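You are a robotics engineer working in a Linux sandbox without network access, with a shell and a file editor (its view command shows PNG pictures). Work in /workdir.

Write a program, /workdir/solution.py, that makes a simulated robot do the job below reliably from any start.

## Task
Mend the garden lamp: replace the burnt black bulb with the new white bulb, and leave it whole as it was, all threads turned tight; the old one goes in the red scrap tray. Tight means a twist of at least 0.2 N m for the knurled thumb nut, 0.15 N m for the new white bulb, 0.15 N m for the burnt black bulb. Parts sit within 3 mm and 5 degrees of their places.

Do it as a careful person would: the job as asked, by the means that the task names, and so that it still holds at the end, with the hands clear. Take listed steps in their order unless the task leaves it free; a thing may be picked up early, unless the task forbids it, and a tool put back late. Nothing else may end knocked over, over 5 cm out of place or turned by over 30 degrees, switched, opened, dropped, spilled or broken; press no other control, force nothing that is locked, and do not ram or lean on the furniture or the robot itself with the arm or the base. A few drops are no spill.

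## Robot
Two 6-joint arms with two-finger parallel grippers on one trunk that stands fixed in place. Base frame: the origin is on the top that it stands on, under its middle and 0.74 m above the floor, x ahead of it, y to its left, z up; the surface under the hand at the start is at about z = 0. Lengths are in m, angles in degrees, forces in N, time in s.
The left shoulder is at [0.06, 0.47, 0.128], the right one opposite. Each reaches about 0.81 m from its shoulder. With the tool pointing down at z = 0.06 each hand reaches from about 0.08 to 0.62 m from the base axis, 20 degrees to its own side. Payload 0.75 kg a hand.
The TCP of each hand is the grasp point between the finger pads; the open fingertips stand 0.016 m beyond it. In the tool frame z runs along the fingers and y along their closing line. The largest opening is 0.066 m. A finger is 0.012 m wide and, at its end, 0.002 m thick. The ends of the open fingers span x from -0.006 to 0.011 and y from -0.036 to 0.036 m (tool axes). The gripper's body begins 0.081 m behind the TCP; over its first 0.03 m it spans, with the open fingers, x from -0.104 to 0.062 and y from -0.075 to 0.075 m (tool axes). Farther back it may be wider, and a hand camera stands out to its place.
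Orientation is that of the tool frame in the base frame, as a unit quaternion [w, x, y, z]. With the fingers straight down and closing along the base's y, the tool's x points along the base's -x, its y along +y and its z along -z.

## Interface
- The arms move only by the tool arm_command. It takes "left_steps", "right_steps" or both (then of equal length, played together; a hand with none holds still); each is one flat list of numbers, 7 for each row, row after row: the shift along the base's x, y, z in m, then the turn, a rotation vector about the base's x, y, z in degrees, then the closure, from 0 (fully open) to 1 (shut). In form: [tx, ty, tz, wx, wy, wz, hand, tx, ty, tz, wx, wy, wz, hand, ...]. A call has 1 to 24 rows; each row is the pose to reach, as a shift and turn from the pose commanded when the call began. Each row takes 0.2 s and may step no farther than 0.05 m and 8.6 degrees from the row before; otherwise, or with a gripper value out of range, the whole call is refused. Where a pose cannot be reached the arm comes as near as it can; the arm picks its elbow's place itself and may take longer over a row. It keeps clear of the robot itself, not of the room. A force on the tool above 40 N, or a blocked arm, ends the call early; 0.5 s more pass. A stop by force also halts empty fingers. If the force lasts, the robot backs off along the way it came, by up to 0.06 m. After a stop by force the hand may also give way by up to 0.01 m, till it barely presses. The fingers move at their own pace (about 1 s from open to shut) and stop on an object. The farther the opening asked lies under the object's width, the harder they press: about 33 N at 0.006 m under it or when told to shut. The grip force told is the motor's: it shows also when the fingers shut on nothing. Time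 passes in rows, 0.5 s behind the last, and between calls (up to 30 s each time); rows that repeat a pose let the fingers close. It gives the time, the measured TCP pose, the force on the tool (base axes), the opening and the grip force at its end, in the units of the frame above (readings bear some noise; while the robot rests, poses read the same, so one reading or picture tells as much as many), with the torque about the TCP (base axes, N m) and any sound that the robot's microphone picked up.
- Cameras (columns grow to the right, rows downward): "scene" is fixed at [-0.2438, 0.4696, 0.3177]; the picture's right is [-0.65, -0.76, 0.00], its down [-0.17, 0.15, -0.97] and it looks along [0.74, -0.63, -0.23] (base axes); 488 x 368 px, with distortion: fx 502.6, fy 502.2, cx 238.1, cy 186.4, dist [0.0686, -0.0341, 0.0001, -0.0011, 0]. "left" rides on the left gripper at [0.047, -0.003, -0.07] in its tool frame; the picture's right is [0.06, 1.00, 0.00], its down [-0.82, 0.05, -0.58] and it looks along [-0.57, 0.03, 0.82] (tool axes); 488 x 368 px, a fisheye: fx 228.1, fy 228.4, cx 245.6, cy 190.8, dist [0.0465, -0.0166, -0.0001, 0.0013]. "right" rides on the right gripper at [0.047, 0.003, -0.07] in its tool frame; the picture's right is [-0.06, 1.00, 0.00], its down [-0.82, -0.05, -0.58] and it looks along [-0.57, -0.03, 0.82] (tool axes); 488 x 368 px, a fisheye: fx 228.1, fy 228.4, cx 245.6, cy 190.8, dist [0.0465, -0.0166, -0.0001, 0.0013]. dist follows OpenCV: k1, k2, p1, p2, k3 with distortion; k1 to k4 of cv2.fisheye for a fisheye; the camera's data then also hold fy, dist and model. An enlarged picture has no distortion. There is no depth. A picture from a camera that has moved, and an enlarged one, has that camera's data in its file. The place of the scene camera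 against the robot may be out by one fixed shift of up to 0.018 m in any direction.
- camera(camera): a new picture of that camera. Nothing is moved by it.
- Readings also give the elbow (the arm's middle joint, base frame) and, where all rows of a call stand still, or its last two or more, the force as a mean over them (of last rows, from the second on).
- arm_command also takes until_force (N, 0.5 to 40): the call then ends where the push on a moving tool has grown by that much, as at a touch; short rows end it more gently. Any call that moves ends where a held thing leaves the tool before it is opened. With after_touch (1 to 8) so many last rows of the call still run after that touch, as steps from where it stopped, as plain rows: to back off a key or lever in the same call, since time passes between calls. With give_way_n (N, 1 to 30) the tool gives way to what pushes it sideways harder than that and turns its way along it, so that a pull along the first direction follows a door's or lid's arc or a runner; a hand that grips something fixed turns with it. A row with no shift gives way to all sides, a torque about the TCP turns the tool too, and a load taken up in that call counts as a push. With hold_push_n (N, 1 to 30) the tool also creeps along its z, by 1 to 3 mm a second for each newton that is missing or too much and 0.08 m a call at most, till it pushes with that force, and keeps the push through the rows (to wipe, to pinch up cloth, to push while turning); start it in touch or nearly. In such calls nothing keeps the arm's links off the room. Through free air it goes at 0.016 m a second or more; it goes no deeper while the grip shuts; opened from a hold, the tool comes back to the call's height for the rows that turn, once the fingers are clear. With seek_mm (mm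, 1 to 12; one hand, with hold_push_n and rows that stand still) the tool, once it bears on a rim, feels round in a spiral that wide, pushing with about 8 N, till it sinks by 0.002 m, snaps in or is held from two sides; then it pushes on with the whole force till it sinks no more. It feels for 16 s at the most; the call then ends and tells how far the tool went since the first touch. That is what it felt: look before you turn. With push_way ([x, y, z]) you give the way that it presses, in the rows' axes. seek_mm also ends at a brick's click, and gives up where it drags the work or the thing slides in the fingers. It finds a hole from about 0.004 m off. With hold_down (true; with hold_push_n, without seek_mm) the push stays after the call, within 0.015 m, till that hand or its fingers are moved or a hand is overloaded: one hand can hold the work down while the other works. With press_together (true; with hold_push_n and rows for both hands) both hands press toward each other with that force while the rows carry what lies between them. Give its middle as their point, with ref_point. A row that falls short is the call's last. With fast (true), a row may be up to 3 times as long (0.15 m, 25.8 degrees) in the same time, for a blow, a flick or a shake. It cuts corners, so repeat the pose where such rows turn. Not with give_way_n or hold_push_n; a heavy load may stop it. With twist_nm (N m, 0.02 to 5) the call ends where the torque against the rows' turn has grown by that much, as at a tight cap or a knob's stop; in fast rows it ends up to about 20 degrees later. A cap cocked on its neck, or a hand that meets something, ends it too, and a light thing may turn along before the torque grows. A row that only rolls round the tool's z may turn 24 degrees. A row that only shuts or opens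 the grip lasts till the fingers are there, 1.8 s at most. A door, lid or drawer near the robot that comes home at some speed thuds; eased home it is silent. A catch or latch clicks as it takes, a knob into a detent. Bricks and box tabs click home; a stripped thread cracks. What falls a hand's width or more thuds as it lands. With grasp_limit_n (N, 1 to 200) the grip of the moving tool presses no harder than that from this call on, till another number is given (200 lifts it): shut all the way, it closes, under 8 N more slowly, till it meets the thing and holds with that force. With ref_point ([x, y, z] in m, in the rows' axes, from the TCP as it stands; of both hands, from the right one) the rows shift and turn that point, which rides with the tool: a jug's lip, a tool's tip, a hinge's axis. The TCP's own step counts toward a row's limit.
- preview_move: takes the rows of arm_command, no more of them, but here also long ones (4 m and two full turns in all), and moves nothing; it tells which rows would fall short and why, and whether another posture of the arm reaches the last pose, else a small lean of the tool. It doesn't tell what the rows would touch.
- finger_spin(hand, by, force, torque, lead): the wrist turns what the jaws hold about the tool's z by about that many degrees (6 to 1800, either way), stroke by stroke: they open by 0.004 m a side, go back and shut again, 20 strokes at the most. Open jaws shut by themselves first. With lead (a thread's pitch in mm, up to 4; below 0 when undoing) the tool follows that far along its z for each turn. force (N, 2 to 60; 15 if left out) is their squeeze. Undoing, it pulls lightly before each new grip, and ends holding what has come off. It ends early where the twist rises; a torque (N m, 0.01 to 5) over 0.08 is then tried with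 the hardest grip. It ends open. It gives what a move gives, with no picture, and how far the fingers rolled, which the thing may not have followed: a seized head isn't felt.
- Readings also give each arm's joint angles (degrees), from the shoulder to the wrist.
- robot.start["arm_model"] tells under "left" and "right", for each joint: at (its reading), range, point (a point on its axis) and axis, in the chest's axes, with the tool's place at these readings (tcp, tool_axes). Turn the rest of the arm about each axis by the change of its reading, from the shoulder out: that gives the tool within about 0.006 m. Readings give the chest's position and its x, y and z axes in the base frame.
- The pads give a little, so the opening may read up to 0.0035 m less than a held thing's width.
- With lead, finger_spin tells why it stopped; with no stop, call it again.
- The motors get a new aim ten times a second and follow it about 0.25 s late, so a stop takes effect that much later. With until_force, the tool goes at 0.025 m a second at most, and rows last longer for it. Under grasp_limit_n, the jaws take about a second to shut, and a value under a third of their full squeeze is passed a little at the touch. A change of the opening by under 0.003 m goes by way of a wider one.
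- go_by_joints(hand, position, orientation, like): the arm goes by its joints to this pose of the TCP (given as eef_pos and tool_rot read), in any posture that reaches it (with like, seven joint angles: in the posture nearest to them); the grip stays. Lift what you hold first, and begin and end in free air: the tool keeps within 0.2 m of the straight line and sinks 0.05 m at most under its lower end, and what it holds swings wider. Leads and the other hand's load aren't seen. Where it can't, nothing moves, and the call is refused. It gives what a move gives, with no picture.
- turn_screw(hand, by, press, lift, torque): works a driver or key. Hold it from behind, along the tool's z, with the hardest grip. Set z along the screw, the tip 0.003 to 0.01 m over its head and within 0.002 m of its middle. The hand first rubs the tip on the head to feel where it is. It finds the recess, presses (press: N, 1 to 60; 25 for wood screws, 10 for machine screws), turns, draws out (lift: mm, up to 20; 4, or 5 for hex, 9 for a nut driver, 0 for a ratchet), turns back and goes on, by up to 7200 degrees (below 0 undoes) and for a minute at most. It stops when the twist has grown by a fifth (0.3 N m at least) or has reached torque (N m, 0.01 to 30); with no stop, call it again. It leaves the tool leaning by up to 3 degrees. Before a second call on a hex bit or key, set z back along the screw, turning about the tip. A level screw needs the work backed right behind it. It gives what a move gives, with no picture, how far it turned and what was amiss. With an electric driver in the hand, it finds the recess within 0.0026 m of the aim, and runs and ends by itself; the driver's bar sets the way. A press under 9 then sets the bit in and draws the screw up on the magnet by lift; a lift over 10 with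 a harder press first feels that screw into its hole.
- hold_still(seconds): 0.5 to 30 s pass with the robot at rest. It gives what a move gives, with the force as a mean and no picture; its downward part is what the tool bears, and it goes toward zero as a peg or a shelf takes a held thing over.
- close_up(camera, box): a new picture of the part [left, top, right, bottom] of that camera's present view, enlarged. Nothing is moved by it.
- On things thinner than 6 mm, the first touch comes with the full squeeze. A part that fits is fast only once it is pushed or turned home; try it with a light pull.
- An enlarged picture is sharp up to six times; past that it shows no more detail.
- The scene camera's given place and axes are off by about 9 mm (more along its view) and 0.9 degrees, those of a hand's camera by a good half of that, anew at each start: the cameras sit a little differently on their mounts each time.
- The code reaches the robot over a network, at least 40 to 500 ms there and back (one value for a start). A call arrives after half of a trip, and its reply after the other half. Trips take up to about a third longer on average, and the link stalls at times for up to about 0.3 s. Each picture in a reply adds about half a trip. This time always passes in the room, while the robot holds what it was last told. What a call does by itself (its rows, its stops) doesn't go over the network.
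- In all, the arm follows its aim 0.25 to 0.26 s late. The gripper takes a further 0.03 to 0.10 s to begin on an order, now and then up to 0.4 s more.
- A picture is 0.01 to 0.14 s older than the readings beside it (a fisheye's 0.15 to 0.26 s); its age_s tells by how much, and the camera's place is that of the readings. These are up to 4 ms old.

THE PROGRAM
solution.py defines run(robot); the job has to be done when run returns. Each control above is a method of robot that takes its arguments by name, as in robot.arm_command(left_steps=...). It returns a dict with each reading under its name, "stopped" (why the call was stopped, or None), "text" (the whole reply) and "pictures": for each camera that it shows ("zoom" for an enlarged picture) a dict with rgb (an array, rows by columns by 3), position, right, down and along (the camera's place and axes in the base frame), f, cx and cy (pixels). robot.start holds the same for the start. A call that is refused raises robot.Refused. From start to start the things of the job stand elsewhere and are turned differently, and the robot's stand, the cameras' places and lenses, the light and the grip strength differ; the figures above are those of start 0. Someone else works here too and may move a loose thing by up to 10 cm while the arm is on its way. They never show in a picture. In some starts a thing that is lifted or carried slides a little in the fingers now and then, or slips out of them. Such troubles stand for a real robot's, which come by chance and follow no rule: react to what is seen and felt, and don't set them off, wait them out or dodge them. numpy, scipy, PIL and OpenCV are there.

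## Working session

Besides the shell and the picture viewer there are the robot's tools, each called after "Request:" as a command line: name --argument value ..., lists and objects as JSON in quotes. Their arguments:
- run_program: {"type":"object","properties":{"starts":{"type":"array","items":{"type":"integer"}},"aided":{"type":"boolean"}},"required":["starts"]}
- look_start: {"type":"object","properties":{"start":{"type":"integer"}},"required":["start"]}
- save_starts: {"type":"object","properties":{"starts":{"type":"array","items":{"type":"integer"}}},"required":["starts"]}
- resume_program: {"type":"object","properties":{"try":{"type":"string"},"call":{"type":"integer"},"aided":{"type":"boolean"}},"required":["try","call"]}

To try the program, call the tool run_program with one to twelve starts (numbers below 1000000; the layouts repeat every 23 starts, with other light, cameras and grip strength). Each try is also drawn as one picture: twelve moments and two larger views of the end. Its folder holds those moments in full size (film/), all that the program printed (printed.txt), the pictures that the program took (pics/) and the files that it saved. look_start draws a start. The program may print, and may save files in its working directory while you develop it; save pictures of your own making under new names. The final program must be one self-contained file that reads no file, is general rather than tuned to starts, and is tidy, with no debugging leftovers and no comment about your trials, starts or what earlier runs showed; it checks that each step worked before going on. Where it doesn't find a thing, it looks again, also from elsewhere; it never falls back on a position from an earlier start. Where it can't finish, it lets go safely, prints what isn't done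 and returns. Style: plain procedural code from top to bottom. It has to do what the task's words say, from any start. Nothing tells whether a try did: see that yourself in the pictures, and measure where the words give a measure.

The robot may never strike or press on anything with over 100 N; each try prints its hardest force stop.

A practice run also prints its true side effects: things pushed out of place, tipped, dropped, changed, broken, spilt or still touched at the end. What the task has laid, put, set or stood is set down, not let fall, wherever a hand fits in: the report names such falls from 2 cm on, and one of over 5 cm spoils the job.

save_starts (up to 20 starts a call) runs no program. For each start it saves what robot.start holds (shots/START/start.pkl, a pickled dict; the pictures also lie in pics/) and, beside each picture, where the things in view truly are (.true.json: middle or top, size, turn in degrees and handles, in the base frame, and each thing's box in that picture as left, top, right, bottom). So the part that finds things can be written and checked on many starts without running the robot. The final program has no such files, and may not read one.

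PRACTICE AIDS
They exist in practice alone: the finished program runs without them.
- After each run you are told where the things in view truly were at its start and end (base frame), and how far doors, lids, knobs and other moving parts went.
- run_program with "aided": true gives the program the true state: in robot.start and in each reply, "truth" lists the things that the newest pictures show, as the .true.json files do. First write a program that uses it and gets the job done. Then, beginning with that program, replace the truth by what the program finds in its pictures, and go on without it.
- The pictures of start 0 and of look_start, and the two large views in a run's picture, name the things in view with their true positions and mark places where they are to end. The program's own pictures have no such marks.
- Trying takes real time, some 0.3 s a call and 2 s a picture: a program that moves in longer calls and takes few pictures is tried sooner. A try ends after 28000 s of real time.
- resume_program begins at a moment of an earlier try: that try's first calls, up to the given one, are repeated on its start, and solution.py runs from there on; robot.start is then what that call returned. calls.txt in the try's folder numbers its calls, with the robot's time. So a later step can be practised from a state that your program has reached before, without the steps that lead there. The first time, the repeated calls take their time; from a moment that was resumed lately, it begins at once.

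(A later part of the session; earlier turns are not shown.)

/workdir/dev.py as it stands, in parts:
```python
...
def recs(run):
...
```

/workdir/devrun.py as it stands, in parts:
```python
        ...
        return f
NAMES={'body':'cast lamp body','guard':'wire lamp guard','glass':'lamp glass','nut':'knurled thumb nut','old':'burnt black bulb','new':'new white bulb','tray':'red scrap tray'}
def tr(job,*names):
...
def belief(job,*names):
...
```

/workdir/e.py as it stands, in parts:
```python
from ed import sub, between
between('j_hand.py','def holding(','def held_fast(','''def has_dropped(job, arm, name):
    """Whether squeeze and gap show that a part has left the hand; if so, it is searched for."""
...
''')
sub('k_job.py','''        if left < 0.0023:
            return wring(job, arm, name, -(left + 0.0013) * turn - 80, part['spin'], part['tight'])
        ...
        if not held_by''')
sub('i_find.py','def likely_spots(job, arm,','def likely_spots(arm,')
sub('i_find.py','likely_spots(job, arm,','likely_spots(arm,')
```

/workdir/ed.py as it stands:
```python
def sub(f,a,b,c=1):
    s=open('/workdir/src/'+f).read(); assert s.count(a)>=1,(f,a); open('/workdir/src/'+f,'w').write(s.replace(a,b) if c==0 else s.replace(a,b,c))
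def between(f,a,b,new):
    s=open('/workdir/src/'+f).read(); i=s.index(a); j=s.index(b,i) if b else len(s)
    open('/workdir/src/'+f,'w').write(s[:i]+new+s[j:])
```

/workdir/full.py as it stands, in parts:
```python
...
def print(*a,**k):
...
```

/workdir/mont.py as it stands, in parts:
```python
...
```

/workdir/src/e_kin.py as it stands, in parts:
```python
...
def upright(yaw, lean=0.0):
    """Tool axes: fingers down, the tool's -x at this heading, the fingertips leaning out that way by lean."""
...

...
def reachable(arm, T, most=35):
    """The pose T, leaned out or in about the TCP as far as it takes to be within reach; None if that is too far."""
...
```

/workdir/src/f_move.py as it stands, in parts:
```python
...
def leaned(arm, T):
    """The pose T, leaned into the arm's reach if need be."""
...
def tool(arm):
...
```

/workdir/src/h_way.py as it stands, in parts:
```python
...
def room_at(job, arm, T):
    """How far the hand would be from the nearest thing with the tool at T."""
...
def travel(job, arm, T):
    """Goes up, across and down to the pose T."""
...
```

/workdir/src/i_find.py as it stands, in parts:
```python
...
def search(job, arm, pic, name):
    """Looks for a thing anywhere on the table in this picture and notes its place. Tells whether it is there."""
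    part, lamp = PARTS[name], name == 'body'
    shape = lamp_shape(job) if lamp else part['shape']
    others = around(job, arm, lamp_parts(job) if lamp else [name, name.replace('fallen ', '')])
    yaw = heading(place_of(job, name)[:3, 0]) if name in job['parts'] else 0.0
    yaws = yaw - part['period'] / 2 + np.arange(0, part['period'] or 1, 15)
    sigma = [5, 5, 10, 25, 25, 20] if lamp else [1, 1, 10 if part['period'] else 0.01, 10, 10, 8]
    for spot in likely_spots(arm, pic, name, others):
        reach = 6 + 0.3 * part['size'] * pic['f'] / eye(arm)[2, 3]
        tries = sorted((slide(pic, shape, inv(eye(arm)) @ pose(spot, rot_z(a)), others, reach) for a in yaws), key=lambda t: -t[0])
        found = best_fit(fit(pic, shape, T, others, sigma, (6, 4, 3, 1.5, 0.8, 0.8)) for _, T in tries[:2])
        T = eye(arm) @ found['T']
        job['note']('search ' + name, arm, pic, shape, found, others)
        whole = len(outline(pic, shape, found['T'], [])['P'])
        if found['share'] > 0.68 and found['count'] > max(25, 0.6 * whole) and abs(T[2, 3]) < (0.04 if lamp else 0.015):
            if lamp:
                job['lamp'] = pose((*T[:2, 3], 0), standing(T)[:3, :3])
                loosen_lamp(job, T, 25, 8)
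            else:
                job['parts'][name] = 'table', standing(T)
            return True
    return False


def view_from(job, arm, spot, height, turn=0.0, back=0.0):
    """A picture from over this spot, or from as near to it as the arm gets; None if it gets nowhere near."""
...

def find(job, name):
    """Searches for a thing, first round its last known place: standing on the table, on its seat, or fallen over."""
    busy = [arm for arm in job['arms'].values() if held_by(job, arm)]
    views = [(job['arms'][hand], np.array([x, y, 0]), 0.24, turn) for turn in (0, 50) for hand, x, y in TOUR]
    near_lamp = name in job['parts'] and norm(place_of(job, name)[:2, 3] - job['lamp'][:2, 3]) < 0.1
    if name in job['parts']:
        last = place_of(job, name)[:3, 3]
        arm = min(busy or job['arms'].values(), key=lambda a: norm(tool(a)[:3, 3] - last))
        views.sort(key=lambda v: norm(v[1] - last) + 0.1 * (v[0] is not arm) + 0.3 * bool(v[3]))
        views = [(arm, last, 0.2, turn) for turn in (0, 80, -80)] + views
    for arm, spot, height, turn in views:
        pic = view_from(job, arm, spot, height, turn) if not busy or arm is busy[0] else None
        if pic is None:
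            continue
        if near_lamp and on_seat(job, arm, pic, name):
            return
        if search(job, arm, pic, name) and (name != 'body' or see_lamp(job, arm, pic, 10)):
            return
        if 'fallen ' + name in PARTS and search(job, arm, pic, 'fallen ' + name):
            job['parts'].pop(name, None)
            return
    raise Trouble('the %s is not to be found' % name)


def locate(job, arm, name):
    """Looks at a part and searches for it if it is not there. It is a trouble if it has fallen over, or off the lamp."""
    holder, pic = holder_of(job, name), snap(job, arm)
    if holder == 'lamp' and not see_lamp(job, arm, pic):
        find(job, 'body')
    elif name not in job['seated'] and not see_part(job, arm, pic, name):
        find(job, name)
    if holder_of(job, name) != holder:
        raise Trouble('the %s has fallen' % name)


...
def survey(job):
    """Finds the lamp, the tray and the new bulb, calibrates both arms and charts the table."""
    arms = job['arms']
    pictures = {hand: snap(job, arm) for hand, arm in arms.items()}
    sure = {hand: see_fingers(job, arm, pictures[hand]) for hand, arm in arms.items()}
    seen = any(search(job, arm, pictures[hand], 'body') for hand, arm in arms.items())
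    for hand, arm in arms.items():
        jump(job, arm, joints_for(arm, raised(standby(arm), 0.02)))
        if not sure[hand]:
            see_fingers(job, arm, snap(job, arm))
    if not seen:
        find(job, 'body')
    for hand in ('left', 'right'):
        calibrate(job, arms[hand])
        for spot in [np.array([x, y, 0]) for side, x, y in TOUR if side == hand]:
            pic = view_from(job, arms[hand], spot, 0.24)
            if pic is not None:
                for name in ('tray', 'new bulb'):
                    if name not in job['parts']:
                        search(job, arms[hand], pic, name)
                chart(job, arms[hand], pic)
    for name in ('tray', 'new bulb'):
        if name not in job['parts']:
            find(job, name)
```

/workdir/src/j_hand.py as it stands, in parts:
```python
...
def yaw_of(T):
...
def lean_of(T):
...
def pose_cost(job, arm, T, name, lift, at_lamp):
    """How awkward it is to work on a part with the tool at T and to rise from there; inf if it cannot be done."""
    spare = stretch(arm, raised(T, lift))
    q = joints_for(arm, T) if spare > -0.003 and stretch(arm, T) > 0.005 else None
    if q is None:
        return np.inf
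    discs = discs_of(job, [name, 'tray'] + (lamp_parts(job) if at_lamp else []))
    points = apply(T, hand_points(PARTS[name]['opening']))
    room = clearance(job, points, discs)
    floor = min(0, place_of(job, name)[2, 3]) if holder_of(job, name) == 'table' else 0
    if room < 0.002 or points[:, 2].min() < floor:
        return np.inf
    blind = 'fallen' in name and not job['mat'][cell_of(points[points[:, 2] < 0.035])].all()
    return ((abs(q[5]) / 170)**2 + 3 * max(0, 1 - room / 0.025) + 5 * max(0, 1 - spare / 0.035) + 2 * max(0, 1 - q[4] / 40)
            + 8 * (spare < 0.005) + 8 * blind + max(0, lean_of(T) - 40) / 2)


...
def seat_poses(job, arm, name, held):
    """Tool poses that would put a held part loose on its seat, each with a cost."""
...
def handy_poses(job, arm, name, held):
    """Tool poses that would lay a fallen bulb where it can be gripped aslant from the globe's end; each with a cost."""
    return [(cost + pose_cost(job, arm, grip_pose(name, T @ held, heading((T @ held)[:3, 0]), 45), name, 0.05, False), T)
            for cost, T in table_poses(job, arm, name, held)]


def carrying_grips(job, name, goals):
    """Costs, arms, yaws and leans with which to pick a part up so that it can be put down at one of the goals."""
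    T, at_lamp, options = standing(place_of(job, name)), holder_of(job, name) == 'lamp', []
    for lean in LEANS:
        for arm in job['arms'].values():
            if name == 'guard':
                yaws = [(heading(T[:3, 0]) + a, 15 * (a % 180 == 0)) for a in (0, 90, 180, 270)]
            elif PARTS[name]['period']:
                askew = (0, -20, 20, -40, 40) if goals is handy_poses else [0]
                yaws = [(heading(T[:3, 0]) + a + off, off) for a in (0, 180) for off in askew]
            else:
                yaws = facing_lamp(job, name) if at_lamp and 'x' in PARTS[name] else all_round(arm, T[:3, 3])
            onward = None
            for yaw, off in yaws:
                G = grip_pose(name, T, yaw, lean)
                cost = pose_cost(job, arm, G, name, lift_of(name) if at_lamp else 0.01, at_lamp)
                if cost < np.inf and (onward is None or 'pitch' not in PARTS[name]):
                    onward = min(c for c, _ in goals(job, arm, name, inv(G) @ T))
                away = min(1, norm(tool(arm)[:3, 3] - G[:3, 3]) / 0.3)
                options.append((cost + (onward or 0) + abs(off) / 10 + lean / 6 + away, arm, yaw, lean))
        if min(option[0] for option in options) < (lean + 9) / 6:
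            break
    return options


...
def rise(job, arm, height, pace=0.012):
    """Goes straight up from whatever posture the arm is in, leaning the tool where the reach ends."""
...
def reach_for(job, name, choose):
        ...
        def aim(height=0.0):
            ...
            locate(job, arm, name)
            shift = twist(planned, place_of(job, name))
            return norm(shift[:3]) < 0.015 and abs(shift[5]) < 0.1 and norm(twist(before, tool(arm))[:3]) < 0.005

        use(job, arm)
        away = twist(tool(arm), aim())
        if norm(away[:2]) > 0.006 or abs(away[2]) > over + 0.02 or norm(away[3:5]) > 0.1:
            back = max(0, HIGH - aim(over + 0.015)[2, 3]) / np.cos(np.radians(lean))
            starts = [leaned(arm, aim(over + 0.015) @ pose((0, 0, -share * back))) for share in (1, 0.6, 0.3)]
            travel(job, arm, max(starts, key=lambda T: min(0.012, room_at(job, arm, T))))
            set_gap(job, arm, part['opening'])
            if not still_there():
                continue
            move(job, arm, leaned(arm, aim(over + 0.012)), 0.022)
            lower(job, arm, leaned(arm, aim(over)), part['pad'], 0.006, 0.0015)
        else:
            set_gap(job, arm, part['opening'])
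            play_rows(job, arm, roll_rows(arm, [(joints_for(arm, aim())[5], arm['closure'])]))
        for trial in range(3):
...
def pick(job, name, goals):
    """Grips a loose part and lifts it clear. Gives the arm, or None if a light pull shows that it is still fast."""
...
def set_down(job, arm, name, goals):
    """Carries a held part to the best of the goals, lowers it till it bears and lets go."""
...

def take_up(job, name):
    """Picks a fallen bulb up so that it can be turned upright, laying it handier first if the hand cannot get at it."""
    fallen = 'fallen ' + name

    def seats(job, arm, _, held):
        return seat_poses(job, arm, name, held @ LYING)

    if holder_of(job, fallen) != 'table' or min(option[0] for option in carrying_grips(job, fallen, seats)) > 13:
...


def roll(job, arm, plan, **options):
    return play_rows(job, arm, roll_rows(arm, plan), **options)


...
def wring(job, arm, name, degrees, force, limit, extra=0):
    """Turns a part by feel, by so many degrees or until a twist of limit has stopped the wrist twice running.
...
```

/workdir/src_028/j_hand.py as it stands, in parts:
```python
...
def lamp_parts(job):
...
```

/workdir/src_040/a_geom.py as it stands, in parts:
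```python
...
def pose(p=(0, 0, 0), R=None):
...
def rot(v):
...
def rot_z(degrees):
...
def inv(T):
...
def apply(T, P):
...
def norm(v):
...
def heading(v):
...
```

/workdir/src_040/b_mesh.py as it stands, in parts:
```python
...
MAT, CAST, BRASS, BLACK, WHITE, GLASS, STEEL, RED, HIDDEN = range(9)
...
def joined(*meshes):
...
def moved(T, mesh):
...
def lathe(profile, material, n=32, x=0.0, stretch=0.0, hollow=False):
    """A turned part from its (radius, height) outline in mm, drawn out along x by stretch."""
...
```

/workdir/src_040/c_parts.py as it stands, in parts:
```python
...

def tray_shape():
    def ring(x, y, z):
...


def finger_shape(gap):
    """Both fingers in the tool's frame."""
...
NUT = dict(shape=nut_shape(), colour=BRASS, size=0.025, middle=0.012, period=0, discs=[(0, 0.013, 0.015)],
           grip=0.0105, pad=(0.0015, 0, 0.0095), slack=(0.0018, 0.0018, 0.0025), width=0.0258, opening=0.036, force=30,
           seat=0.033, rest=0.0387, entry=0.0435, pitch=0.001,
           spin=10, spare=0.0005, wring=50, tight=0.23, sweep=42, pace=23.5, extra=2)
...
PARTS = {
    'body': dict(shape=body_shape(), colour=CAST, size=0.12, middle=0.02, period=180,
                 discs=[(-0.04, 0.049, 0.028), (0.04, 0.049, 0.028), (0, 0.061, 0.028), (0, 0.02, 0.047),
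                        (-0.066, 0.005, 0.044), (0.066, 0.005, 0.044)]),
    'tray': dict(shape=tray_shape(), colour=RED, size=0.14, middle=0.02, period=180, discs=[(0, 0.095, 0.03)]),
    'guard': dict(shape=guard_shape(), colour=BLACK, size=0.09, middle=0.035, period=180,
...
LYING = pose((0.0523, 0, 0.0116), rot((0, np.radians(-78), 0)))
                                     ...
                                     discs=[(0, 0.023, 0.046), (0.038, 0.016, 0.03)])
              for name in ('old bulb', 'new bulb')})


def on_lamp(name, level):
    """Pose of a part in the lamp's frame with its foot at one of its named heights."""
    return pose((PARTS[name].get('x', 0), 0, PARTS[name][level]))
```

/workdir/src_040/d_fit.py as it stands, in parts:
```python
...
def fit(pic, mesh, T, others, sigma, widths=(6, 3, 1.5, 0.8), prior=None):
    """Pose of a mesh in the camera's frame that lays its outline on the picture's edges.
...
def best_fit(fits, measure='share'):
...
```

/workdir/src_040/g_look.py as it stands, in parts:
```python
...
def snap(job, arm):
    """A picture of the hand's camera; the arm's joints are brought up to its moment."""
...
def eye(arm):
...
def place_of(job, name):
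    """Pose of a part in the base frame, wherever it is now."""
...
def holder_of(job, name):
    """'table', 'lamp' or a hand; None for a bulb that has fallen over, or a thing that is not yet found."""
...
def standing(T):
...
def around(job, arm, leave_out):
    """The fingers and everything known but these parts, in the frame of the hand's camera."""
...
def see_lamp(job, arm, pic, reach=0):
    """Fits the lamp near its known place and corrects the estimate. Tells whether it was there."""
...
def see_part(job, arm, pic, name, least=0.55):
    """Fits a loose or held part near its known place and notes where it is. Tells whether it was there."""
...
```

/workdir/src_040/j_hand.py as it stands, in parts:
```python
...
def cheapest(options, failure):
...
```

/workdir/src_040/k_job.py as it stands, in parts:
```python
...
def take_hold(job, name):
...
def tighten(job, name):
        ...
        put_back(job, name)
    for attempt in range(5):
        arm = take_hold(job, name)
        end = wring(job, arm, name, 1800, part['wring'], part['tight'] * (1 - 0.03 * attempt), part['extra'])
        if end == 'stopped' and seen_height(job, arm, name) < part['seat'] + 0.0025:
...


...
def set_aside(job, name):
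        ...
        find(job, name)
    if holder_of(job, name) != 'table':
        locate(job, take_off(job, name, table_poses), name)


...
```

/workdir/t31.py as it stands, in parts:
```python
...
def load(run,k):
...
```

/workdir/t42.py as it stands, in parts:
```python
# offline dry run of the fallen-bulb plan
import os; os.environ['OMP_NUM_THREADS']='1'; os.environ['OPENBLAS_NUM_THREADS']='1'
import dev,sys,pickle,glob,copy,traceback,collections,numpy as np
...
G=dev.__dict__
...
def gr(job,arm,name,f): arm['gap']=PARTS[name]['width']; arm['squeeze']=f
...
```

```bash
cd /workdir && cat src/d_fit.py; sed -n '/^def lathe/,/^def [a-k]/p' src/b_mesh.py | head -30
```

```text
# ---------------------------------------------------------------- fitting shapes to a picture

def facets(mesh):
    corners = mesh['points'][mesh['quads']]
    normal = np.cross(corners[:, 2] - corners[:, 0], corners[:, 3] - corners[:, 1])
    return corners, normal, np.einsum('ij,ij->i', normal, corners[:, 0]) < 0


def first_hit(mesh, rays):
    """Distance and material of the first facet along each ray from the camera."""
    corners, normal, front = facets(mesh)
    keep = front & (np.linalg.norm(normal, axis=1) > 1e-9)
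    corners, normal, material = corners[keep], normal[keep], mesh['material'][keep]
    distance, found = np.full(len(rays), 9.0), np.full(len(rays), MAT)
    inside = np.ones((len(rays), len(corners)), bool)
    for k in range(4):
        inside &= rays.astype(np.float32) @ unit(np.cross(corners[:, k - 1], corners[:, k])).T.astype(np.float32) <= 0
    ray, facet = np.nonzero(inside)
    far = np.einsum('ij,ij->i', normal[facet], corners[facet, 0]) / np.einsum('ij,ij->i', normal[facet], rays[ray])
    order = np.argsort(-far)
    distance[ray[order]], found[ray[order]] = far[order], material[facet[order]]
    return distance, found


def outline(pic, mesh, T, others, spacing=2.5):
    """Visible outline points of a mesh at the pose T in the camera's frame, among other meshes."""
    seen = moved(T, mesh)
    front = facets(seen)[2]
    edges = mesh['edges']
    edges = edges[(front[edges[:, 2]] != front[edges[:, 3]]) & (mesh['material'][edges[:, 2]] != HIDDEN)]
    a, b = seen['points'][edges[:, 0]], seen['points'][edges[:, 1]]
    length = np.minimum(np.linalg.norm(project(pic, a) - project(pic, b), axis=1), 400)
    total = np.cumsum(length)
    at = np.arange(spacing / 2, total[-1], spacing)
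    which = np.searchsorted(total, at)
    t = (1 - (total[which] - at) / length[which])[:, None]
    edges, a, b = edges[which], a[which], b[which]
    P = a + t * (b - a)
    out = unit(np.cross(a, b)) * np.where(front[edges[:, 2]], 1, -1)[:, None]
    far = np.linalg.norm(P, axis=1)
    scene = joined(seen, *others)
    distance, behind = first_hit(scene, unit(unit(P) + out * 0.8 / pic['f']))
    inner, own = first_hit(scene, unit(unit(P) - out * 0.8 / pic['f']))
    material = mesh['material'][edges[:, 2]]
    uv = project(pic, P)
    h, w = pic['rgb'].shape[:2]
    ok = (distance > far - 0.0012) & (behind != material) & (behind != HIDDEN)
    ok &= (own == material) & (inner > far - 0.008)
    ok &= (uv[:, 0] > 4) & (uv[:, 0] < w - 5) & (uv[:, 1] > 4) & (uv[:, 1] < h - 5) & (P[:, 2] > 0.55 * far)
    along = unit(project(pic, P + 1e-4 * unit(b - a)) - uv)
    normal = np.column_stack([along[:, 1], -along[:, 0]])
    normal *= np.sign(np.sum(normal * (project(pic, P + 1e-4 * out) - uv), axis=1))[:, None]
    tint = TINT[material] - np.where((material == GLASS)[:, None], 0, TINT[behind])
    return {'P': apply(inv(T), P[ok]), 'uv': uv[ok], 'normal': normal[ok], 'tint': tint[ok], 'material': material[ok]}


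def edge_strength(pic, line, reach):
    """How strongly the expected colour step shows along each normal, in half-pixel steps."""
    steps = np.arange(-reach - 1.5, reach + 1.6, 0.5)
    normal = line['normal'][:, None]
    uv = line['uv'][:, None] + steps[None, :, None] * normal
    along = normal[..., ::-1] * [1, -1]
    colour = sum(sample(pic['rgb'], uv + k * along) for k in (-1, 0, 1)) / 3
    value = ndimage.gaussian_filter1d(np.einsum('ijk,ik->ij', colour, line['tint']), 1.0, axis=1)
    return steps[2:-2], value[:, :-4] - value[:, 4:]


def edge_peaks(pic, line, reach):
    """Offsets of the colour steps along each normal, and a weight from 0 to 1 for each."""
    steps, e = edge_strength(pic, line, reach)
    left, mid, right = e[:, :-2], e[:, 1:-1], e[:, 2:]
    peak = (mid > left) & (mid >= right) & (mid > 0)
    offset = steps[1:-1] + 0.25 * (right - left) / np.maximum(2 * mid - left - right, 1e-6) * peak
    weight = peak * mid**2 / (mid**2 + 6.0**2) * mid / (0.5 * mid + 0.5 * mid.max(1, keepdims=True) + 1e-6)
    return offset, weight


def nudged(T, step):
    return T @ pose(step[3:], rot(step[:3]))


def jacobian(pic, T, line):
    base = project(pic, apply(T, line['P']))
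    columns = [project(pic, apply(nudged(T, 1e-5 * e), line['P'])) - base for e in np.eye(6)]
    return np.einsum('kij,ij->ik', np.array(columns), line['normal']) / 1e-5


def fit(pic, mesh, T, others, sigma, widths=(6, 3, 1.5, 0.8), prior=None):
    """Pose of a mesh in the camera's frame that lays its outline on the picture's edges.

    sigma tells how far it may lie from the prior: three turns (degrees) and three shifts (mm) in its own axes.
    Gives the pose, the share of the outline that was found, that share with each material counting alike (even),
    the number of outline points and the pose's information."""
    prior = T if prior is None else prior
    stiffness = 1 / np.r_[np.radians(sigma[:3]), np.array(sigma[3:]) / 1000]**2
    for width in widths:
        line = outline(pic, mesh, T, others)
        count = len(line['P'])
        if count < 12:
            return {'T': T, 'share': 0.0, 'even': 0.0, 'count': count}
        offset, weight = edge_peaks(pic, line, 2.5 * width + 2)
        J = jacobian(pic, T, line)
        away = inv(prior) @ T
        away = np.r_[rotvec(away), away[:3, :3].T @ away[:3, 3]]
        step = np.zeros(6)
        for _ in range(8):
            near = weight * np.exp(-0.5 * ((offset - (J @ step)[:, None]) / width)**2)
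            total = near.sum(1)
            aim = (near * offset).sum(1) / (total + 1e-9)
            trust = total / (total + 0.25) / (4 * width**2)
            info = J.T @ (J * trust[:, None])
            step = np.linalg.solve(info + np.diag(stiffness), J.T @ (trust * aim) - stiffness * away)
        T = nudged(T, step)
    found = ((weight > 0.3) & (np.abs(offset - (J @ step)[:, None]) < 1.2)).any(1)
    shares = [found[line['material'] == m].mean() for m in np.flatnonzero(np.bincount(line['material']) > 5)]
    return {'T': T, 'share': found.mean(), 'even': np.mean(shares + [found.mean()]), 'count': count, 'info': info}


def best_fit(fits, measure='share'):
    return max(fits, key=lambda found: found[measure] * found['count'] / (found['count'] + 10))


def slide(pic, mesh, T, others, reach):
    """Shifts a mesh across the view by up to reach pixels to where its outline matches best. Gives that match and the pose."""
    line = outline(pic, mesh, T, others, 4.0)
    if len(line['P']) < 12:
        return 0.0, T
    centre = apply(T, line['P'].mean(0))
    u = unit(np.cross([0, 1, 0], centre))
    v = unit(np.cross(centre, u))
    grid = np.arange(-reach, reach + 0.1, 2.0) / pic['f']
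    turns = np.array([a * u + b * v for a in grid for b in grid])
    P = apply(T, line['P'])
    uv = project(pic, P[None] + np.cross(turns[:, None], P[None]))
    soft = cv2.GaussianBlur(pic['rgb'], (0, 0), 1.2)
    change = sample(soft, uv - 2 * line['normal']) - sample(soft, uv + 2 * line['normal'])
    score = np.tanh(np.einsum('ijk,jk->ij', change, line['tint']) / 15).mean(1)
    return score.max(), pose(np.cross(turns[np.argmax(score)], centre)) @ T


def balanced(pic):
    """A copy of a picture without its camera's colour cast and exposure: the mat, the greenest wide patch, gets its usual colour."""
    soft = cv2.GaussianBlur(pic['rgb'].astype(np.float32), (0, 0), 1.0) + 1
    r, g, b = np.moveaxis(soft, -1, 0)
    greenness = g * g / (r * b) * ((g > 35) & (r < 1.2 * g) & (b < 1.1 * g))
    mat = greenness > max(1.1, 0.88 * np.percentile(greenness, 95))
    gain = MAT_COLOUR / np.median(soft[mat], axis=0) if mat.sum() > 500 else 1
    return dict(pic, rgb=(pic['rgb'] * gain).astype(np.float32))


def colours(pic):
    """For each material the pixels that have its colour, judged against the mat."""
    r, light, b = np.moveaxis((cv2.GaussianBlur(pic['rgb'], (0, 0), 1.0) + 1) / MAT_COLOUR, -1, 0)
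    red, blue = r / light, b / light
    mat = (abs(red - 1) < 0.07) & (abs(blue - 1) < 0.07) & (light > 0.4)
    cast = (blue > 1.18) & (blue > 1.1 * red) & (light > 0.35) & (light < 1.3)
    grey = (red > 1.08) & (red < 1.5) & (blue > 1.05) & ~cast
    return {MAT: mat, CAST: cast, BRASS: (red > 1.35) & (red < 2.1) & (blue < 0.75) & (light > 0.4),
            RED: (red > 1.9) & (blue > 0.85), WHITE: grey & (light > 1.05),
            BLACK: (light < 0.35) | grey & (light < 0.8), GLASS: ~mat & (blue > 1) & (light > 0.8)}
def lathe(profile, material, n=32, x=0.0, stretch=0.0, hollow=False):
    """A turned part from its (radius, height) outline in mm, drawn out along x by stretch."""
    if not hollow:
        profile = [(0.01, profile[0][1])] + list(profile) + [(0.01, profile[-1][1])]
    angle, shift = np.arange(n) * 2 * np.pi / n, 0.0
    if stretch:
        half = np.linspace(-np.pi / 2, np.pi / 2, n // 2 + 1)
        angle, shift = np.r_[half, half + np.pi], np.repeat([stretch, -stretch], len(half))
    rings = [np.column_stack([x + shift + r * np.cos(angle), r * np.sin(angle), z + 0 * angle]) for r, z in profile]
    return solid(np.array(rings) / 1000, material)


def loft(rings, material):
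    """A solid through these cross-sections (mm), each counter-clockwise seen from the next."""
    rings = np.array(rings, float)
    caps = [r.mean(0) + (r - r.mean(0)) * 1e-3 for r in (rings[0], rings[-1])]
    return solid(np.concatenate([[caps[0]], rings, [caps[1]]]) / 1000, material)


def slab(x0, x1, y0, y1, z0, z1, material):
    return loft([[(x0, y0, z), (x1, y0, z), (x1, y1, z), (x0, y1, z)] for z in (z0, z1)], material)


def wire(path, side, radius, material):
    """A round wire along a plane path (mm); side is the normal of that plane."""
    path = np.array(path, float)
    across = np.cross(unit(np.gradient(path, axis=0)), side)
    angle = np.arange(8)[:, None] * np.pi / 4
    return loft([p + radius * (np.cos(angle) * side + np.sin(angle) * a) for p, a in zip(path, across)], material)
```

```bash
cd /workdir && cp -r src src_042 && cat > t44.py <<'EOF'
import os; os.environ['OMP_NUM_THREADS']='1'
from dev import *
import sys
np.set_printoptions(suppress=True,precision=1,linewidth=170)
UP=PARTS['nut a']['shape']
DOWN=joined(lathe([(12.65,0.5),(12.65,8.6)],MAT,24),lathe([(12.9,8.7),(12.9,8.9)],BRASS,24),lathe([(3.15,15),(3.15,15.1)],BLACK,12))
def go(run,lo,hi):
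  ims=[]
  for r in recs(run):
    nm=r['tag'].replace('search ','')
    if not nm.startswith('nut') or not lo<=r['n']<=hi: continue
    T=r['eye']@r['T']
    if T[2,3]>0.012 or r['parts'][nm][0] not in ('table',) : continue
    t=min([t for t in r['truth'] if t['name']=='knurled thumb nut' and 'centre' in t],key=lambda t:norm(np.array(t['centre'][:2])-T[:2,3]))
    pic=dict(r['pic']); pic['rgb']=pic['rgb'].astype(np.float32)
    others=[moved(inv(r['mount']),finger_shape(r['gap']))]
    out=[]
    for sh,face in ((UP,0.0147),(DOWN,0.0088)):
        c=apply(T,(0,0,0.0147)); e=r['eye'][:3,3]; p=e+(c-e)*(face-e[2])/(c[2]-e[2])
        f=fit(pic,sh,inv(r['eye'])@pose(p*(1,1,0)),others,[0.3,0.3,0.01,3,3,1.5],(2,1.2,0.8))
        out.append('%.2f %.2f z%4.1f'%(f['share'],f['even'],1000*(r['eye']@f['T'])[2,3]))
    print(run,r['n'],'tilt',t.get('tilt'),'h%3d'%(1000*r['eye'][2,3]),'z%5.1f'%(1000*T[2,3]),'%.2f'%r['share'],'| up',out[0],'| down',out[1])
go('041_start400',0,630)
for s in sys.argv[1:]: go(s,500,900)
EOF
python3 t44.py 041_start401 041_start405 039_start113 039_start116 039_start119 041_start409; ls -d runs/*start104 runs/*start29 runs/*start53
```

```text
041_start400 154 tilt 0 h 92 z -0.4 0.96 | up 0.97 0.98 z-0.4 | down 0.80 0.64 z 4.3
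041_start400 234 tilt 0 h 92 z -0.3 0.97 | up 0.96 0.97 z-0.2 | down 0.82 0.69 z 4.6
041_start400 566 tilt 0 h240 z -1.2 1.00 | up 1.00 1.00 z-0.2 | down 1.00 1.00 z 0.2
041_start400 570 tilt 0 h113 z -1.1 1.00 | up 1.00 1.00 z-0.8 | down 0.81 0.62 z 3.1
041_start400 574 tilt 0 h 96 z -0.7 0.97 | up 0.93 0.95 z-0.6 | down 0.82 0.67 z 4.0
041_start400 585 tilt 180 h277 z -4.1 0.90 | up 0.91 0.80 z-0.2 | down 1.00 1.00 z-0.2
041_start400 588 tilt 180 h236 z -5.8 1.00 | up 0.98 0.95 z-0.7 | down 1.00 1.00 z-0.4
041_start400 592 tilt 180 h110 z -5.9 0.84 | up 0.82 0.63 z-4.2 | down 0.91 0.81 z-0.2
041_start400 610 tilt 180 h 92 z -6.8 0.75 | up 0.65 0.50 z-5.1 | down 0.84 0.80 z-0.9
041_start400 619 tilt 180 h 92 z -7.0 0.79 | up 0.70 0.55 z-5.5 | down 0.88 0.81 z-1.0
041_start401 580 tilt 0 h228 z -1.5 1.00 | up 1.00 1.00 z-0.4 | down 0.98 0.95 z 0.1
041_start401 585 tilt 0 h108 z  0.4 0.99 | up 0.99 0.99 z 0.3 | down 0.83 0.68 z 4.6
041_start401 589 tilt 0 h 92 z  0.1 0.97 | up 0.96 0.97 z 0.0 | down 0.80 0.62 z 5.0
041_start401 647 tilt 0 h229 z -1.0 1.00 | up 1.00 1.00 z-0.1 | down 0.95 0.91 z 0.3
041_start401 651 tilt 0 h110 z  0.3 1.00 | up 1.00 1.00 z 0.3 | down 0.83 0.65 z 4.5
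041_start401 657 tilt 0 h 90 z  0.0 0.90 | up 0.92 0.94 z-0.0 | down 0.75 0.59 z 4.8
041_start405 580 tilt 0 h231 z -1.1 1.00 | up 1.00 1.00 z-0.2 | down 1.00 1.00 z 0.2
041_start405 585 tilt 0 h108 z -0.4 0.99 | up 1.00 1.00 z-0.2 | down 0.83 0.67 z 4.2
041_start405 590 tilt 0 h 90 z -0.9 0.92 | up 0.92 0.93 z-0.8 | down 0.77 0.63 z 3.9
041_start405 637 tilt 0 h230 z -0.9 1.00 | up 1.00 1.00 z-0.2 | down 0.95 0.90 z 0.2
041_start405 641 tilt 0 h107 z  0.4 0.99 | up 0.99 0.98 z 0.4 | down 0.82 0.65 z 4.8
041_start405 646 tilt 0 h 90 z -0.1 0.96 | up 0.94 0.95 z-0.1 | down 0.77 0.63 z 4.9
039_start113 646 tilt 0 h231 z  0.1 1.00 | up 1.00 1.00 z 0.0 | down 1.00 1.00 z 0.4
039_start113 651 tilt 0 h111 z  0.9 1.00 | up 1.00 1.00 z 0.7 | down 0.78 0.60 z 4.7
039_start113 656 tilt 0 h 93 z  0.4 0.97 | up 0.98 0.98 z 0.3 | down 0.77 0.59 z 5.0
039_start113 712 tilt 0 h232 z -0.7 1.00 | up 1.00 1.00 z-0.2 | down 1.00 1.00 z 0.2
039_start113 716 tilt 0 h109 z  0.1 1.00 | up 1.00 1.00 z 0.2 | down 0.82 0.64 z 4.3
039_start113 720 tilt 0 h 91 z -0.5 0.96 | up 0.95 0.96 z-0.4 | down 0.80 0.64 z 4.4
039_start119 543 tilt 0 h230 z  0.1 1.00 | up 1.00 1.00 z 0.0 | down 0.95 0.90 z 0.4
039_start119 549 tilt 0 h106 z  0.6 0.99 | up 1.00 1.00 z 0.5 | down 0.83 0.66 z 5.0
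039_start119 554 tilt 0 h 89 z  0.0 0.94 | up 0.96 0.96 z-0.0 | down 0.81 0.65 z 4.9
039_start119 605 tilt 0 h220 z -0.1 1.00 | up 1.00 1.00 z-0.1 | down 1.00 1.00 z 0.4
039_start119 610 tilt 0 h100 z -0.0 1.00 | up 1.00 1.00 z-0.0 | down 0.82 0.64 z 4.7
039_start119 614 tilt 0 h 83 z -1.0 0.93 | up 0.93 0.95 z-0.9 | down 0.79 0.64 z 4.3
039_start119 681 tilt 0 h224 z -0.2 1.00 | up 1.00 1.00 z-0.1 | down 1.00 1.00 z 0.4
039_start119 686 tilt 0 h100 z  0.6 1.00 | up 1.00 1.00 z 0.6 | down 0.78 0.62 z 5.1
039_start119 690 tilt 0 h 83 z -0.7 0.88 | up 0.83 0.87 z-0.5 | down 0.62 0.50 z 4.4
041_start409 579 tilt 0 h233 z  0.1 1.00 | up 1.00 1.00 z 0.0 | down 1.00 1.00 z 0.4
041_start409 583 tilt 0 h108 z  1.0 1.00 | up 1.00 1.00 z 0.8 | down 0.81 0.64 z 5.0
041_start409 588 tilt 0 h 90 z  0.1 0.93 | up 0.94 0.94 z-0.0 | down 0.75 0.62 z 5.0
041_start409 625 tilt 0 h227 z -1.9 1.00 | up 1.00 1.00 z-0.1 | down 1.00 1.00 z 0.4
041_start409 629 tilt 0 h107 z  0.5 1.00 | up 1.00 1.00 z 0.6 | down 0.80 0.63 z 4.9
041_start409 633 tilt 0 h 91 z  0.2 0.90 | up 0.91 0.93 z 0.2 | down 0.75 0.60 z 5.0
041_start409 690 tilt 0 h230 z -0.4 1.00 | up 1.00 1.00 z-0.1 | down 1.00 1.00 z 0.4
041_start409 694 tilt 0 h107 z  0.7 1.00 | up 0.99 0.98 z 0.6 | down 0.83 0.66 z 4.9
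041_start409 698 tilt 0 h 89 z  0.2 0.86 | up 0.87 0.84 z 0.1 | down 0.77 0.64 z 5.0
runs/032_start29
runs/035_start53
runs/036_start104
runs/037_start104
```

```bash
cd /workdir && python3 - <<'EOF'
from ed import sub
sub('c_parts.py','''def tray_shape():''','''def upturned_nut_shape():
    return joined(lathe([(12.65, 0.5), (12.65, 8.6)], MAT, 24), lathe([(12.9, 8.7), (12.9, 8.9)], BRASS, 24),
                  lathe([(3.15, 15), (3.15, 15.1)], BLACK, 12))


def fallen_nut_shape():
    return moved(pose((0.0105, 0, 0.01265), rot((0, -np.pi / 2, 0))), lathe([(7.2, 0), (7.2, 6.1), (12.65, 6.1), (12.65, 15)], BRASS, 24))


def tray_shape():''')
sub('c_parts.py','''              for name in ('old bulb', 'new bulb')})
''','''              for name in ('old bulb', 'new bulb')})

# So does a nut that lies on its head, or on its rim with its x toward the collar.
TIPPED = dict({key: NUT[key] for key in ('colour', 'size', 'slack', 'width', 'opening', 'force')}, pad=(0.0045, 0, 0.0125))
UPTURNED = dict(TIPPED, shape=upturned_nut_shape(), middle=0.009, period=0, grip=0.0075, discs=[(0, 0.013, 0.015)])
ON_RIM = dict(TIPPED, shape=fallen_nut_shape(), middle=0.015, period=360, grip=0.0127, discs=[(0, 0.014, 0.026)])
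PARTS.update({'upturned nut a': UPTURNED, 'upturned nut b': UPTURNED, 'fallen nut a': ON_RIM, 'fallen nut b': ON_RIM})


def lies_of(name):
    """The names that a part goes by in the several ways that it may lie, the upright one first."""
    upright_name = name.replace('fallen ', '').replace('upturned ', '')
    return [lie + upright_name for lie in ('', 'upturned ', 'fallen ') if lie + upright_name in PARTS]
''')
sub('i_find.py','''lamp_parts(job) if lamp else [name, name.replace('fallen ', '')])''','''lamp_parts(job) if lamp else lies_of(name))''')
sub('i_find.py','''        if search(job, arm, pic, name) and (name != 'body' or see_lamp(job, arm, pic, 10)):
            return
        if 'fallen ' + name in PARTS and search(job, arm, pic, 'fallen ' + name):
            job['parts'].pop(name, None)
            return
''','''        for lie in sorted(lies_of(name), key=lambda lie: lie != name):
            if search(job, arm, pic, lie) and (name != 'body' or see_lamp(job, arm, pic, 10)):
                if lie != name:
                    job['parts'].pop(name, None)
                return
''')
sub('i_find.py','''def locate(job, arm, name):''','''def see_lie(job, arm, pic, name):
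    """Looks from near by which way up a nut lies on the table, and notes it if that is another than was thought."""
    camera, others, T = eye(arm), around(job, arm, [name]), place_of(job, name)
    ray = apply(T, (0, 0, PARTS[name]['middle'])) - camera[:3, 3]

    def fitted(lie, yaws):
        part = PARTS[lie]
        spot = (camera[:3, 3] + ray * (part['middle'] - camera[2, 3]) / ray[2]) * (1, 1, 0)
        starts = [inv(camera) @ pose(spot, rot_z(heading(T[:3, 0]) + yaw)) for yaw in yaws]
        sigma = [0.3, 0.3, 10 if part['period'] else 0.01, 3, 3, 1.5]
        return best_fit((fit(pic, part['shape'], S, others, sigma, (4, 2, 1.2, 0.8)) for S in starts), 'even')

    thought = fitted(name, [0])['even']
    if thought < 0.8:
        fits = {lie: fitted(lie, range(0, PARTS[lie]['period'] or 1, 20)) for lie in lies_of(name)}
        lie = max(fits, key=lambda lie: fits[lie]['even'])
        job['say']('lie', name, thought, {lie: round(f['even'], 2) for lie, f in fits.items()})
        if fits[lie]['even'] > max(0.65, thought + 0.1):
            del job['parts'][name]
            job['parts'][lie] = 'table', standing(camera @ fits[lie]['T'])


def locate(job, arm, name):''')
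sub('i_find.py','''        find(job, name)
    if holder_of(job, name) != holder:''','''        find(job, name)
    elif 'nut' in name and holder == 'table' and norm(eye(arm)[:3, 3] - place_of(job, name)[:3, 3]) < 0.14:
        see_lie(job, arm, pic, name)
    if holder_of(job, name) != holder:''')
sub('j_hand.py','''    blind = 'fallen' in name and not''','''    blind = name != lies_of(name)[0] and not''')
sub('j_hand.py','''    """Tool poses that would lay a fallen bulb where it can be gripped aslant from the globe's end; each with a cost."""''','''    """Tool poses that would lay a fallen part where it can be gripped aslant, along its x; each with a cost."""''')
sub('j_hand.py','''def carrying_grips(''','''def tipped_poses(job, arm, name, held):
    """Tool poses that would tip a nut, gripped aslant, nearly a quarter turn on to the table; each with a cost."""
    if lean_of(inv(held)) < 40 or PARTS[name]['period'] and held[0, 0] > 0:
        return [(np.inf, None)]
    return handy_poses(job, arm, name, pose(PARTS[name]['pad']) @ inv(pose((0, 0, 0.012), upright(0, -35))))


def carrying_grips(''')
sub('j_hand.py','''if goals is handy_poses else [0]''','''if goals is handy_poses and 'bulb' in name else [0]''')
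s=open('src/j_hand.py').read()
a=s.index('def take_up('); b=s.index('def roll(')
s=s[:a]+'''def pick_aslant(job, name, goals, most):
    """Picks up a part that lies the wrong way, laying it handier first if every grip would cost more than most."""
    if holder_of(job, name) != 'table' or min(option[0] for option in carrying_grips(job, name, goals)) > most:
        set_down(job, pick(job, name, handy_poses), name, handy_poses)
    return pick(job, name, goals)


def take_up(job, name):
    """Picks a fallen bulb up so that it can be turned upright."""
    def seats(job, arm, _, held):
        return seat_poses(job, arm, name, held @ LYING)

    hand = pick_aslant(job, 'fallen ' + name, seats, 13)['hand']
    job['parts'][name] = hand, job['parts'].pop('fallen ' + name)[1] @ LYING


def stand_up(job, name):
    """Tips a nut from its head on to its rim, and from its rim on to its collar."""
    for lie, then in [('upturned ' + name, 'fallen ' + name), ('fallen ' + name, name)]:
        if lie in job['parts']:
            arm = pick_aslant(job, lie, tipped_poses, 40)
            set_down(job, arm, lie, tipped_poses)
            del job['parts'][lie]
            job['parts'][then] = 'table', pose(apply(tool(arm), TIPPED['pad']) * (1, 1, 0), rot_z(yaw_of(tool(arm))))


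'''+s[b:]
open('src/j_hand.py','w').write(s)
sub('k_job.py','''    if name not in job['parts']:
        take_up(job, name)
''','''    if name not in job['parts']:
        (take_up if 'bulb' in name else stand_up)(job, name)
''')
sub('k_job.py','''    if holder_of(job, name) != 'table':
        locate(job, take_off''','''    if holder_of(job, name) not in ('table', None):
        locate(job, take_off''')
sub('k_job.py','''    for attempt in range(5):
        arm = take_hold(job, name)
        end = wring(job, arm, name, 1800, part['wring'], part['tight'] * (1 - 0.03 * attempt), part['extra'])''','''    for attempt in range(5):
        arm = take_hold(job, name)
        end = wring(job, arm, name, 1800, part['wring'], part['tight'] * (1 - 0.03 * attempt), part['extra'])''')
EOF
cat > flip.py <<'EOF'
exec(open.__self__.__dict__['compile']('', 'x', 'exec'))
EOF
cat full.py > flip.py; cat >> flip.py <<'EOF'
_locate=locate; _tipped=tipped_poses
def true_nut(job,p):
    return min([t for t in job['robot'].truth if t['name']==NAMES['nut'] and 'centre' in t],key=lambda t:norm(np.array(t['centre'][:2])-p[:2]))
def upset(job):
    global locate
    name='nut a'
    arm=pick(job,name,tipped_poses); set_down(job,arm,name,tipped_poses)
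    spot=apply(tool(arm),NUT['pad'])*(1,1,0); yaw=yaw_of(tool(arm))
    del job['parts'][name]; lie='fallen nut a'; job['parts'][lie]='table',pose(spot,rot_z(yaw+180))
    pic=snap(job,arm); see_part(job,arm,pic,lie); print('TIP1',belief(job,lie),tr(job,'nut'))
    job['parts'][lie]='table',pose(spot,rot_z(yaw+180))
    for turn,h in ((0,0.2),(80,0.24)):
        pic=view_from(job,arm,spot,h,turn)
        if pic is not None:
            keep=job['parts'][lie]; print('SEARCH',search(job,arm,pic,lie),belief(job,lie),tr(job,'nut')); job['parts'][lie]=keep
    def loc(job,arm,nm):
        pic=snap(job,arm); see_part(job,arm,pic,nm); print('SEEN',belief(job,nm),tr(job,'nut'))
        t=true_nut(job,spot); job['parts'][nm]='table',pose(np.r_[t['centre'][:2],0]+0.003*rot_z(yaw)[:,0],rot_z(yaw+180))
    def back(job,arm,nm,held): return _tipped(job,arm,nm,held@pose(R=rot_z(180)))
    locate=loc
    try: arm=pick(job,lie,back); set_down(job,arm,lie,back)
    finally: locate=_locate
    del job['parts'][lie]; job['parts'][name]='table',pose(apply(tool(arm),TIPPED['pad'])*(1,1,0))
    rise(job,arm,0.12); snap(job,arm); print('TIP2',belief(job,name),tr(job,'nut'))
def mend(job):
    name='nut a'
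    if name not in job['parts']: stand_up(job,name)
    arm=pick(job,name,seat_poses); _print('END',belief(job,name),tr(job,'nut'))
    set_down(job,arm,name,table_poses)
def once(job):
    try: upset(job)
    except Trouble as t: raise KeyError(t)
STEPS=STEPS[:2]+[('upset',once),('mend',mend),STEPS[-1]]
EOF
cat > t45.py <<'EOF'
from t42 import *
import time
np.set_printoptions(suppress=True,precision=3,linewidth=170)
for f in sys.argv[1:]:
    n,job=pickle.load(open('runs/%s/state_s10.pkl'%f,'rb')); job['say']=job['trace']=job['note']=lambda *a:None
    job['parts']['upturned nut a']=job['parts'].pop('nut a')
    def lg(job,arm,name,holder,_l=let_go): print('   let go',name,arm['hand'],tool(arm)[:3,3],round(yaw_of(tool(arm))),round(lean_of(tool(arm))),arm['q'].round()); _l(job,arm,name,holder)
    def g2(job,arm,name,f): print('   grip',name,arm['hand'],tool(arm)[:3,3],round(yaw_of(tool(arm))),round(lean_of(tool(arm))),arm['q'].round()); gr(job,arm,name,f)
    G['let_go']=lg; G['grip']=g2; t=time.time()
    try: G['put_back'](job,'nut a'); print(f,'ok',time.time()-t)
    except Trouble as e: print(f,e,[x.name for x in traceback.extract_tb(e.__traceback__)][2:])
EOF
(timeout 200 python3 t45.py 041_start400 041_start408 > /tmp/a.txt 2>&1 &  timeout 200 python3 t45.py 041_start405 041_start409 > /tmp/b.txt 2>&1; wait); cat /tmp/a.txt /tmp/b.txt
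```

```text
   grip upturned nut a right [ 0.164 -0.133  0.019] 12 45 [ 96.  15. 130. -64.  52. 130.]
   let go upturned nut a right [ 0.147 -0.062  0.014] 49 35 [72. 43. 72. 12. 98. 19.]
   grip fallen nut a right [ 0.136 -0.074  0.025] 49 45 [ 93.  11. 133. -91.  30. 123.]
   let go fallen nut a right [ 0.147 -0.062  0.014] 49 35 [72. 43. 72. 12. 98. 19.]
   grip nut a right [ 0.141 -0.069  0.02 ] 49 0 [ 79.  21. 104.  -1.  56.  27.]
   let go nut a right [ 0.324 -0.048  0.057] -113 0 [ 58.  33.  75.  -1.  72. 168.]
041_start400 ok 7.417423963546753
   grip upturned nut a left [0.205 0.074 0.02 ] -39 45 [  83.   14.  130.  -88.   28. -123.]
   let go upturned nut a left [0.15  0.137 0.014] -16 35 [ 61.  26. 104.  26.  76. -33.]
   grip fallen nut a left [0.135 0.142 0.025] -16 45 [ 102.   12.  133.  -61.   51. -132.]
   let go fallen nut a left [0.15  0.137 0.014] -16 35 [ 61.  26. 104.  26.  76. -33.]
   grip nut a left [0.14  0.139 0.02 ] -76 0 [ 76.  10. 120.   1.  48.   1.]
   let go nut a left [0.153 0.01  0.057] -92 0 [78. 27. 85.  1. 67. 14.]
041_start408 ok 8.19694209098816
041_start405 a pose is out of the reach of the right arm ['stand_up', 'pick_aslant', 'pick', 'reach_for', 'leaned']
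   grip upturned nut a left [0.223 0.215 0.02 ] -118 45 [ 31.   9. 138.  61.  52. 138.]
   let go upturned nut a left [0.15  0.206 0.014] -159 35 [ 95.  12. 129. -39.  60.  41.]
   grip fallen nut a left [0.165 0.212 0.025] -159 45 [ 43.  15. 128.  40.  68. 145.]
   let go fallen nut a left [0.15  0.206 0.014] -159 35 [ 95.  12. 129. -39.  60.  41.]
   grip nut a left [0.161 0.21  0.02 ] -9 0 [ 70.   1. 133.  -2.  45. -59.]
   let go nut a left [0.212 0.124 0.057] -112 0 [ 68.  12. 108.  -2.  58.  46.]
041_start409 ok 6.307305335998535
```

```bash
cd /workdir && python3 - <<'EOF'
from ed import sub
sub('j_hand.py','''            starts = [leaned(arm, aim(over + 0.015) @ pose((0, 0, -share * back))) for share in (1, 0.6, 0.3)]
            travel(job, arm, max(starts, key=lambda T: min(0.012, room_at(job, arm, T))))
''','''            starts = [reachable(arm, aim(over + 0.015) @ pose((0, 0, -share * back))) for share in (1, 0.6, 0.3)]
            starts = [(max(0, 0.012 - room_at(job, arm, T)), T) for T in starts if T is not None]
            travel(job, arm, cheapest(starts, 'the hand cannot get over the %s' % name)[1])
''')
sub('j_hand.py','''    return ((abs(q[5]) / 170)**2 + 3 * max(0, 1 - room / 0.025) + 5 * max(0, 1 - spare / 0.035) + 2 * max(0, 1 - q[4] / 40)
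            + 8 * (spare < 0.005) + 8 * blind + max(0, lean_of(T) - 40) / 2)''','''    cramped = max(0, 45 - q[4], q[4] - 110, abs(q[5]) - 155) / 5 * (lean_of(T) > 30)
    return ((abs(q[5]) / 170)**2 + 3 * max(0, 1 - room / 0.025) + 5 * max(0, 1 - spare / 0.035) + 2 * max(0, 1 - q[4] / 40)
            + 8 * (spare < 0.005) + 8 * blind + cramped + max(0, lean_of(T) - 40) / 2)''')
EOF
(timeout 200 python3 t45.py 041_start400 041_start408 041_start401 041_start402 > /tmp/a.txt 2>&1 &  timeout 200 python3 t45.py 041_start405 041_start409 041_start403 041_start404 > /tmp/b.txt 2>&1; wait); cat /tmp/a.txt /tmp/b.txt | grep -v "o nut a\|p nut a\|go fallen"; ./build.sh flip.py
```

```text
   grip upturned nut a right [ 0.164 -0.133  0.019] 12 45 [ 96.  15. 130. -64.  52. 130.]
   let go upturned nut a right [ 0.128 -0.197  0.014] -42 35 [ 52.   4. 142.  52.  46.  50.]
   grip fallen nut a right [ 0.116 -0.186  0.025] -42 45 [ 98.  23. 113. -29.  83. 150.]
041_start400 ok 6.123280763626099
   grip upturned nut a left [0.214 0.067 0.02 ] -219 45 [ 62.  53.  56.  18. 111. 158.]
   let go upturned nut a left [0.13  0.143 0.014] -196 35 [ 98.  10. 132. -51.  44.  59.]
   grip fallen nut a left [0.145 0.138 0.025] -196 45 [ 59.  30. 100.  30.  85. 149.]
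041_start408 ok 6.477140188217163
   grip upturned nut a right [ 0.175 -0.181  0.02 ] 7 45 [ 95.   9. 138. -60.  50. 141.]
   let go upturned nut a right [ 0.099 -0.178  0.014] -190 35 [103.  13. 127. -34.  59. -39.]
   grip fallen nut a right [ 0.116 -0.181  0.025] -190 45 [  53.   16.  126.   45.   67. -139.]
041_start401 ok 5.808228492736816
   grip upturned nut a right [ 0.4   -0.176  0.019] -258 45 [  22.   26.  109.   61.   53. -119.]
   let go upturned nut a right [ 0.465 -0.249  0.014] -60 35 [14. 35. 87. 37. 72. 60.]
   grip fallen nut a right [ 0.457 -0.235  0.025] -60 45 [ 47.  37.  85. -42.  78. 126.]
041_start402 ok 2.700648069381714
   grip upturned nut a right [ 0.392 -0.156  0.019] -107 45 [ 51.  60.  42. -19. 118. 153.]
   let go upturned nut a right [ 0.455 -0.231  0.014] -240 35 [ 46.  36.  86. -37.  71. -61.]
   grip fallen nut a right [ 0.463 -0.245  0.025] -240 45 [  13.   38.   85.   43.   77. -127.]
041_start405 ok 3.2796316146850586
   grip upturned nut a left [0.223 0.215 0.02 ] -118 45 [ 31.   9. 138.  61.  52. 138.]
   let go upturned nut a left [0.15  0.206 0.014] -159 35 [ 95.  12. 129. -39.  60.  41.]
   grip fallen nut a left [0.165 0.212 0.025] -159 45 [ 43.  15. 128.  40.  68. 145.]
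041_start409 ok 4.921123027801514
   grip upturned nut a right [ 0.415 -0.162  0.019] -198 45 [  29.   52.   58.   30.  101. -133.]
   let go upturned nut a right [ 0.476 -0.31   0.014] -250 35 [ 36.  33.  91. -37.  70. -55.]
   grip fallen nut a right [ 0.482 -0.325  0.025] -250 45 [   2.   36.   89.   42.   76. -124.]
041_start403 ok 2.773435354232788
   grip upturned nut a right [ 0.205 -0.168  0.02 ] -27 45 [ 87.  22. 117. -45.  72. 142.]
   let go upturned nut a right [ 0.09  -0.114  0.014] -156 35 [104.  13. 127. -53.  49. -59.]
   grip fallen nut a left [ 0.105 -0.108  0.025] -156 45 [ 71.  50.  61.  51.  71. 103.]
041_start404 ok 7.46060585975647
```

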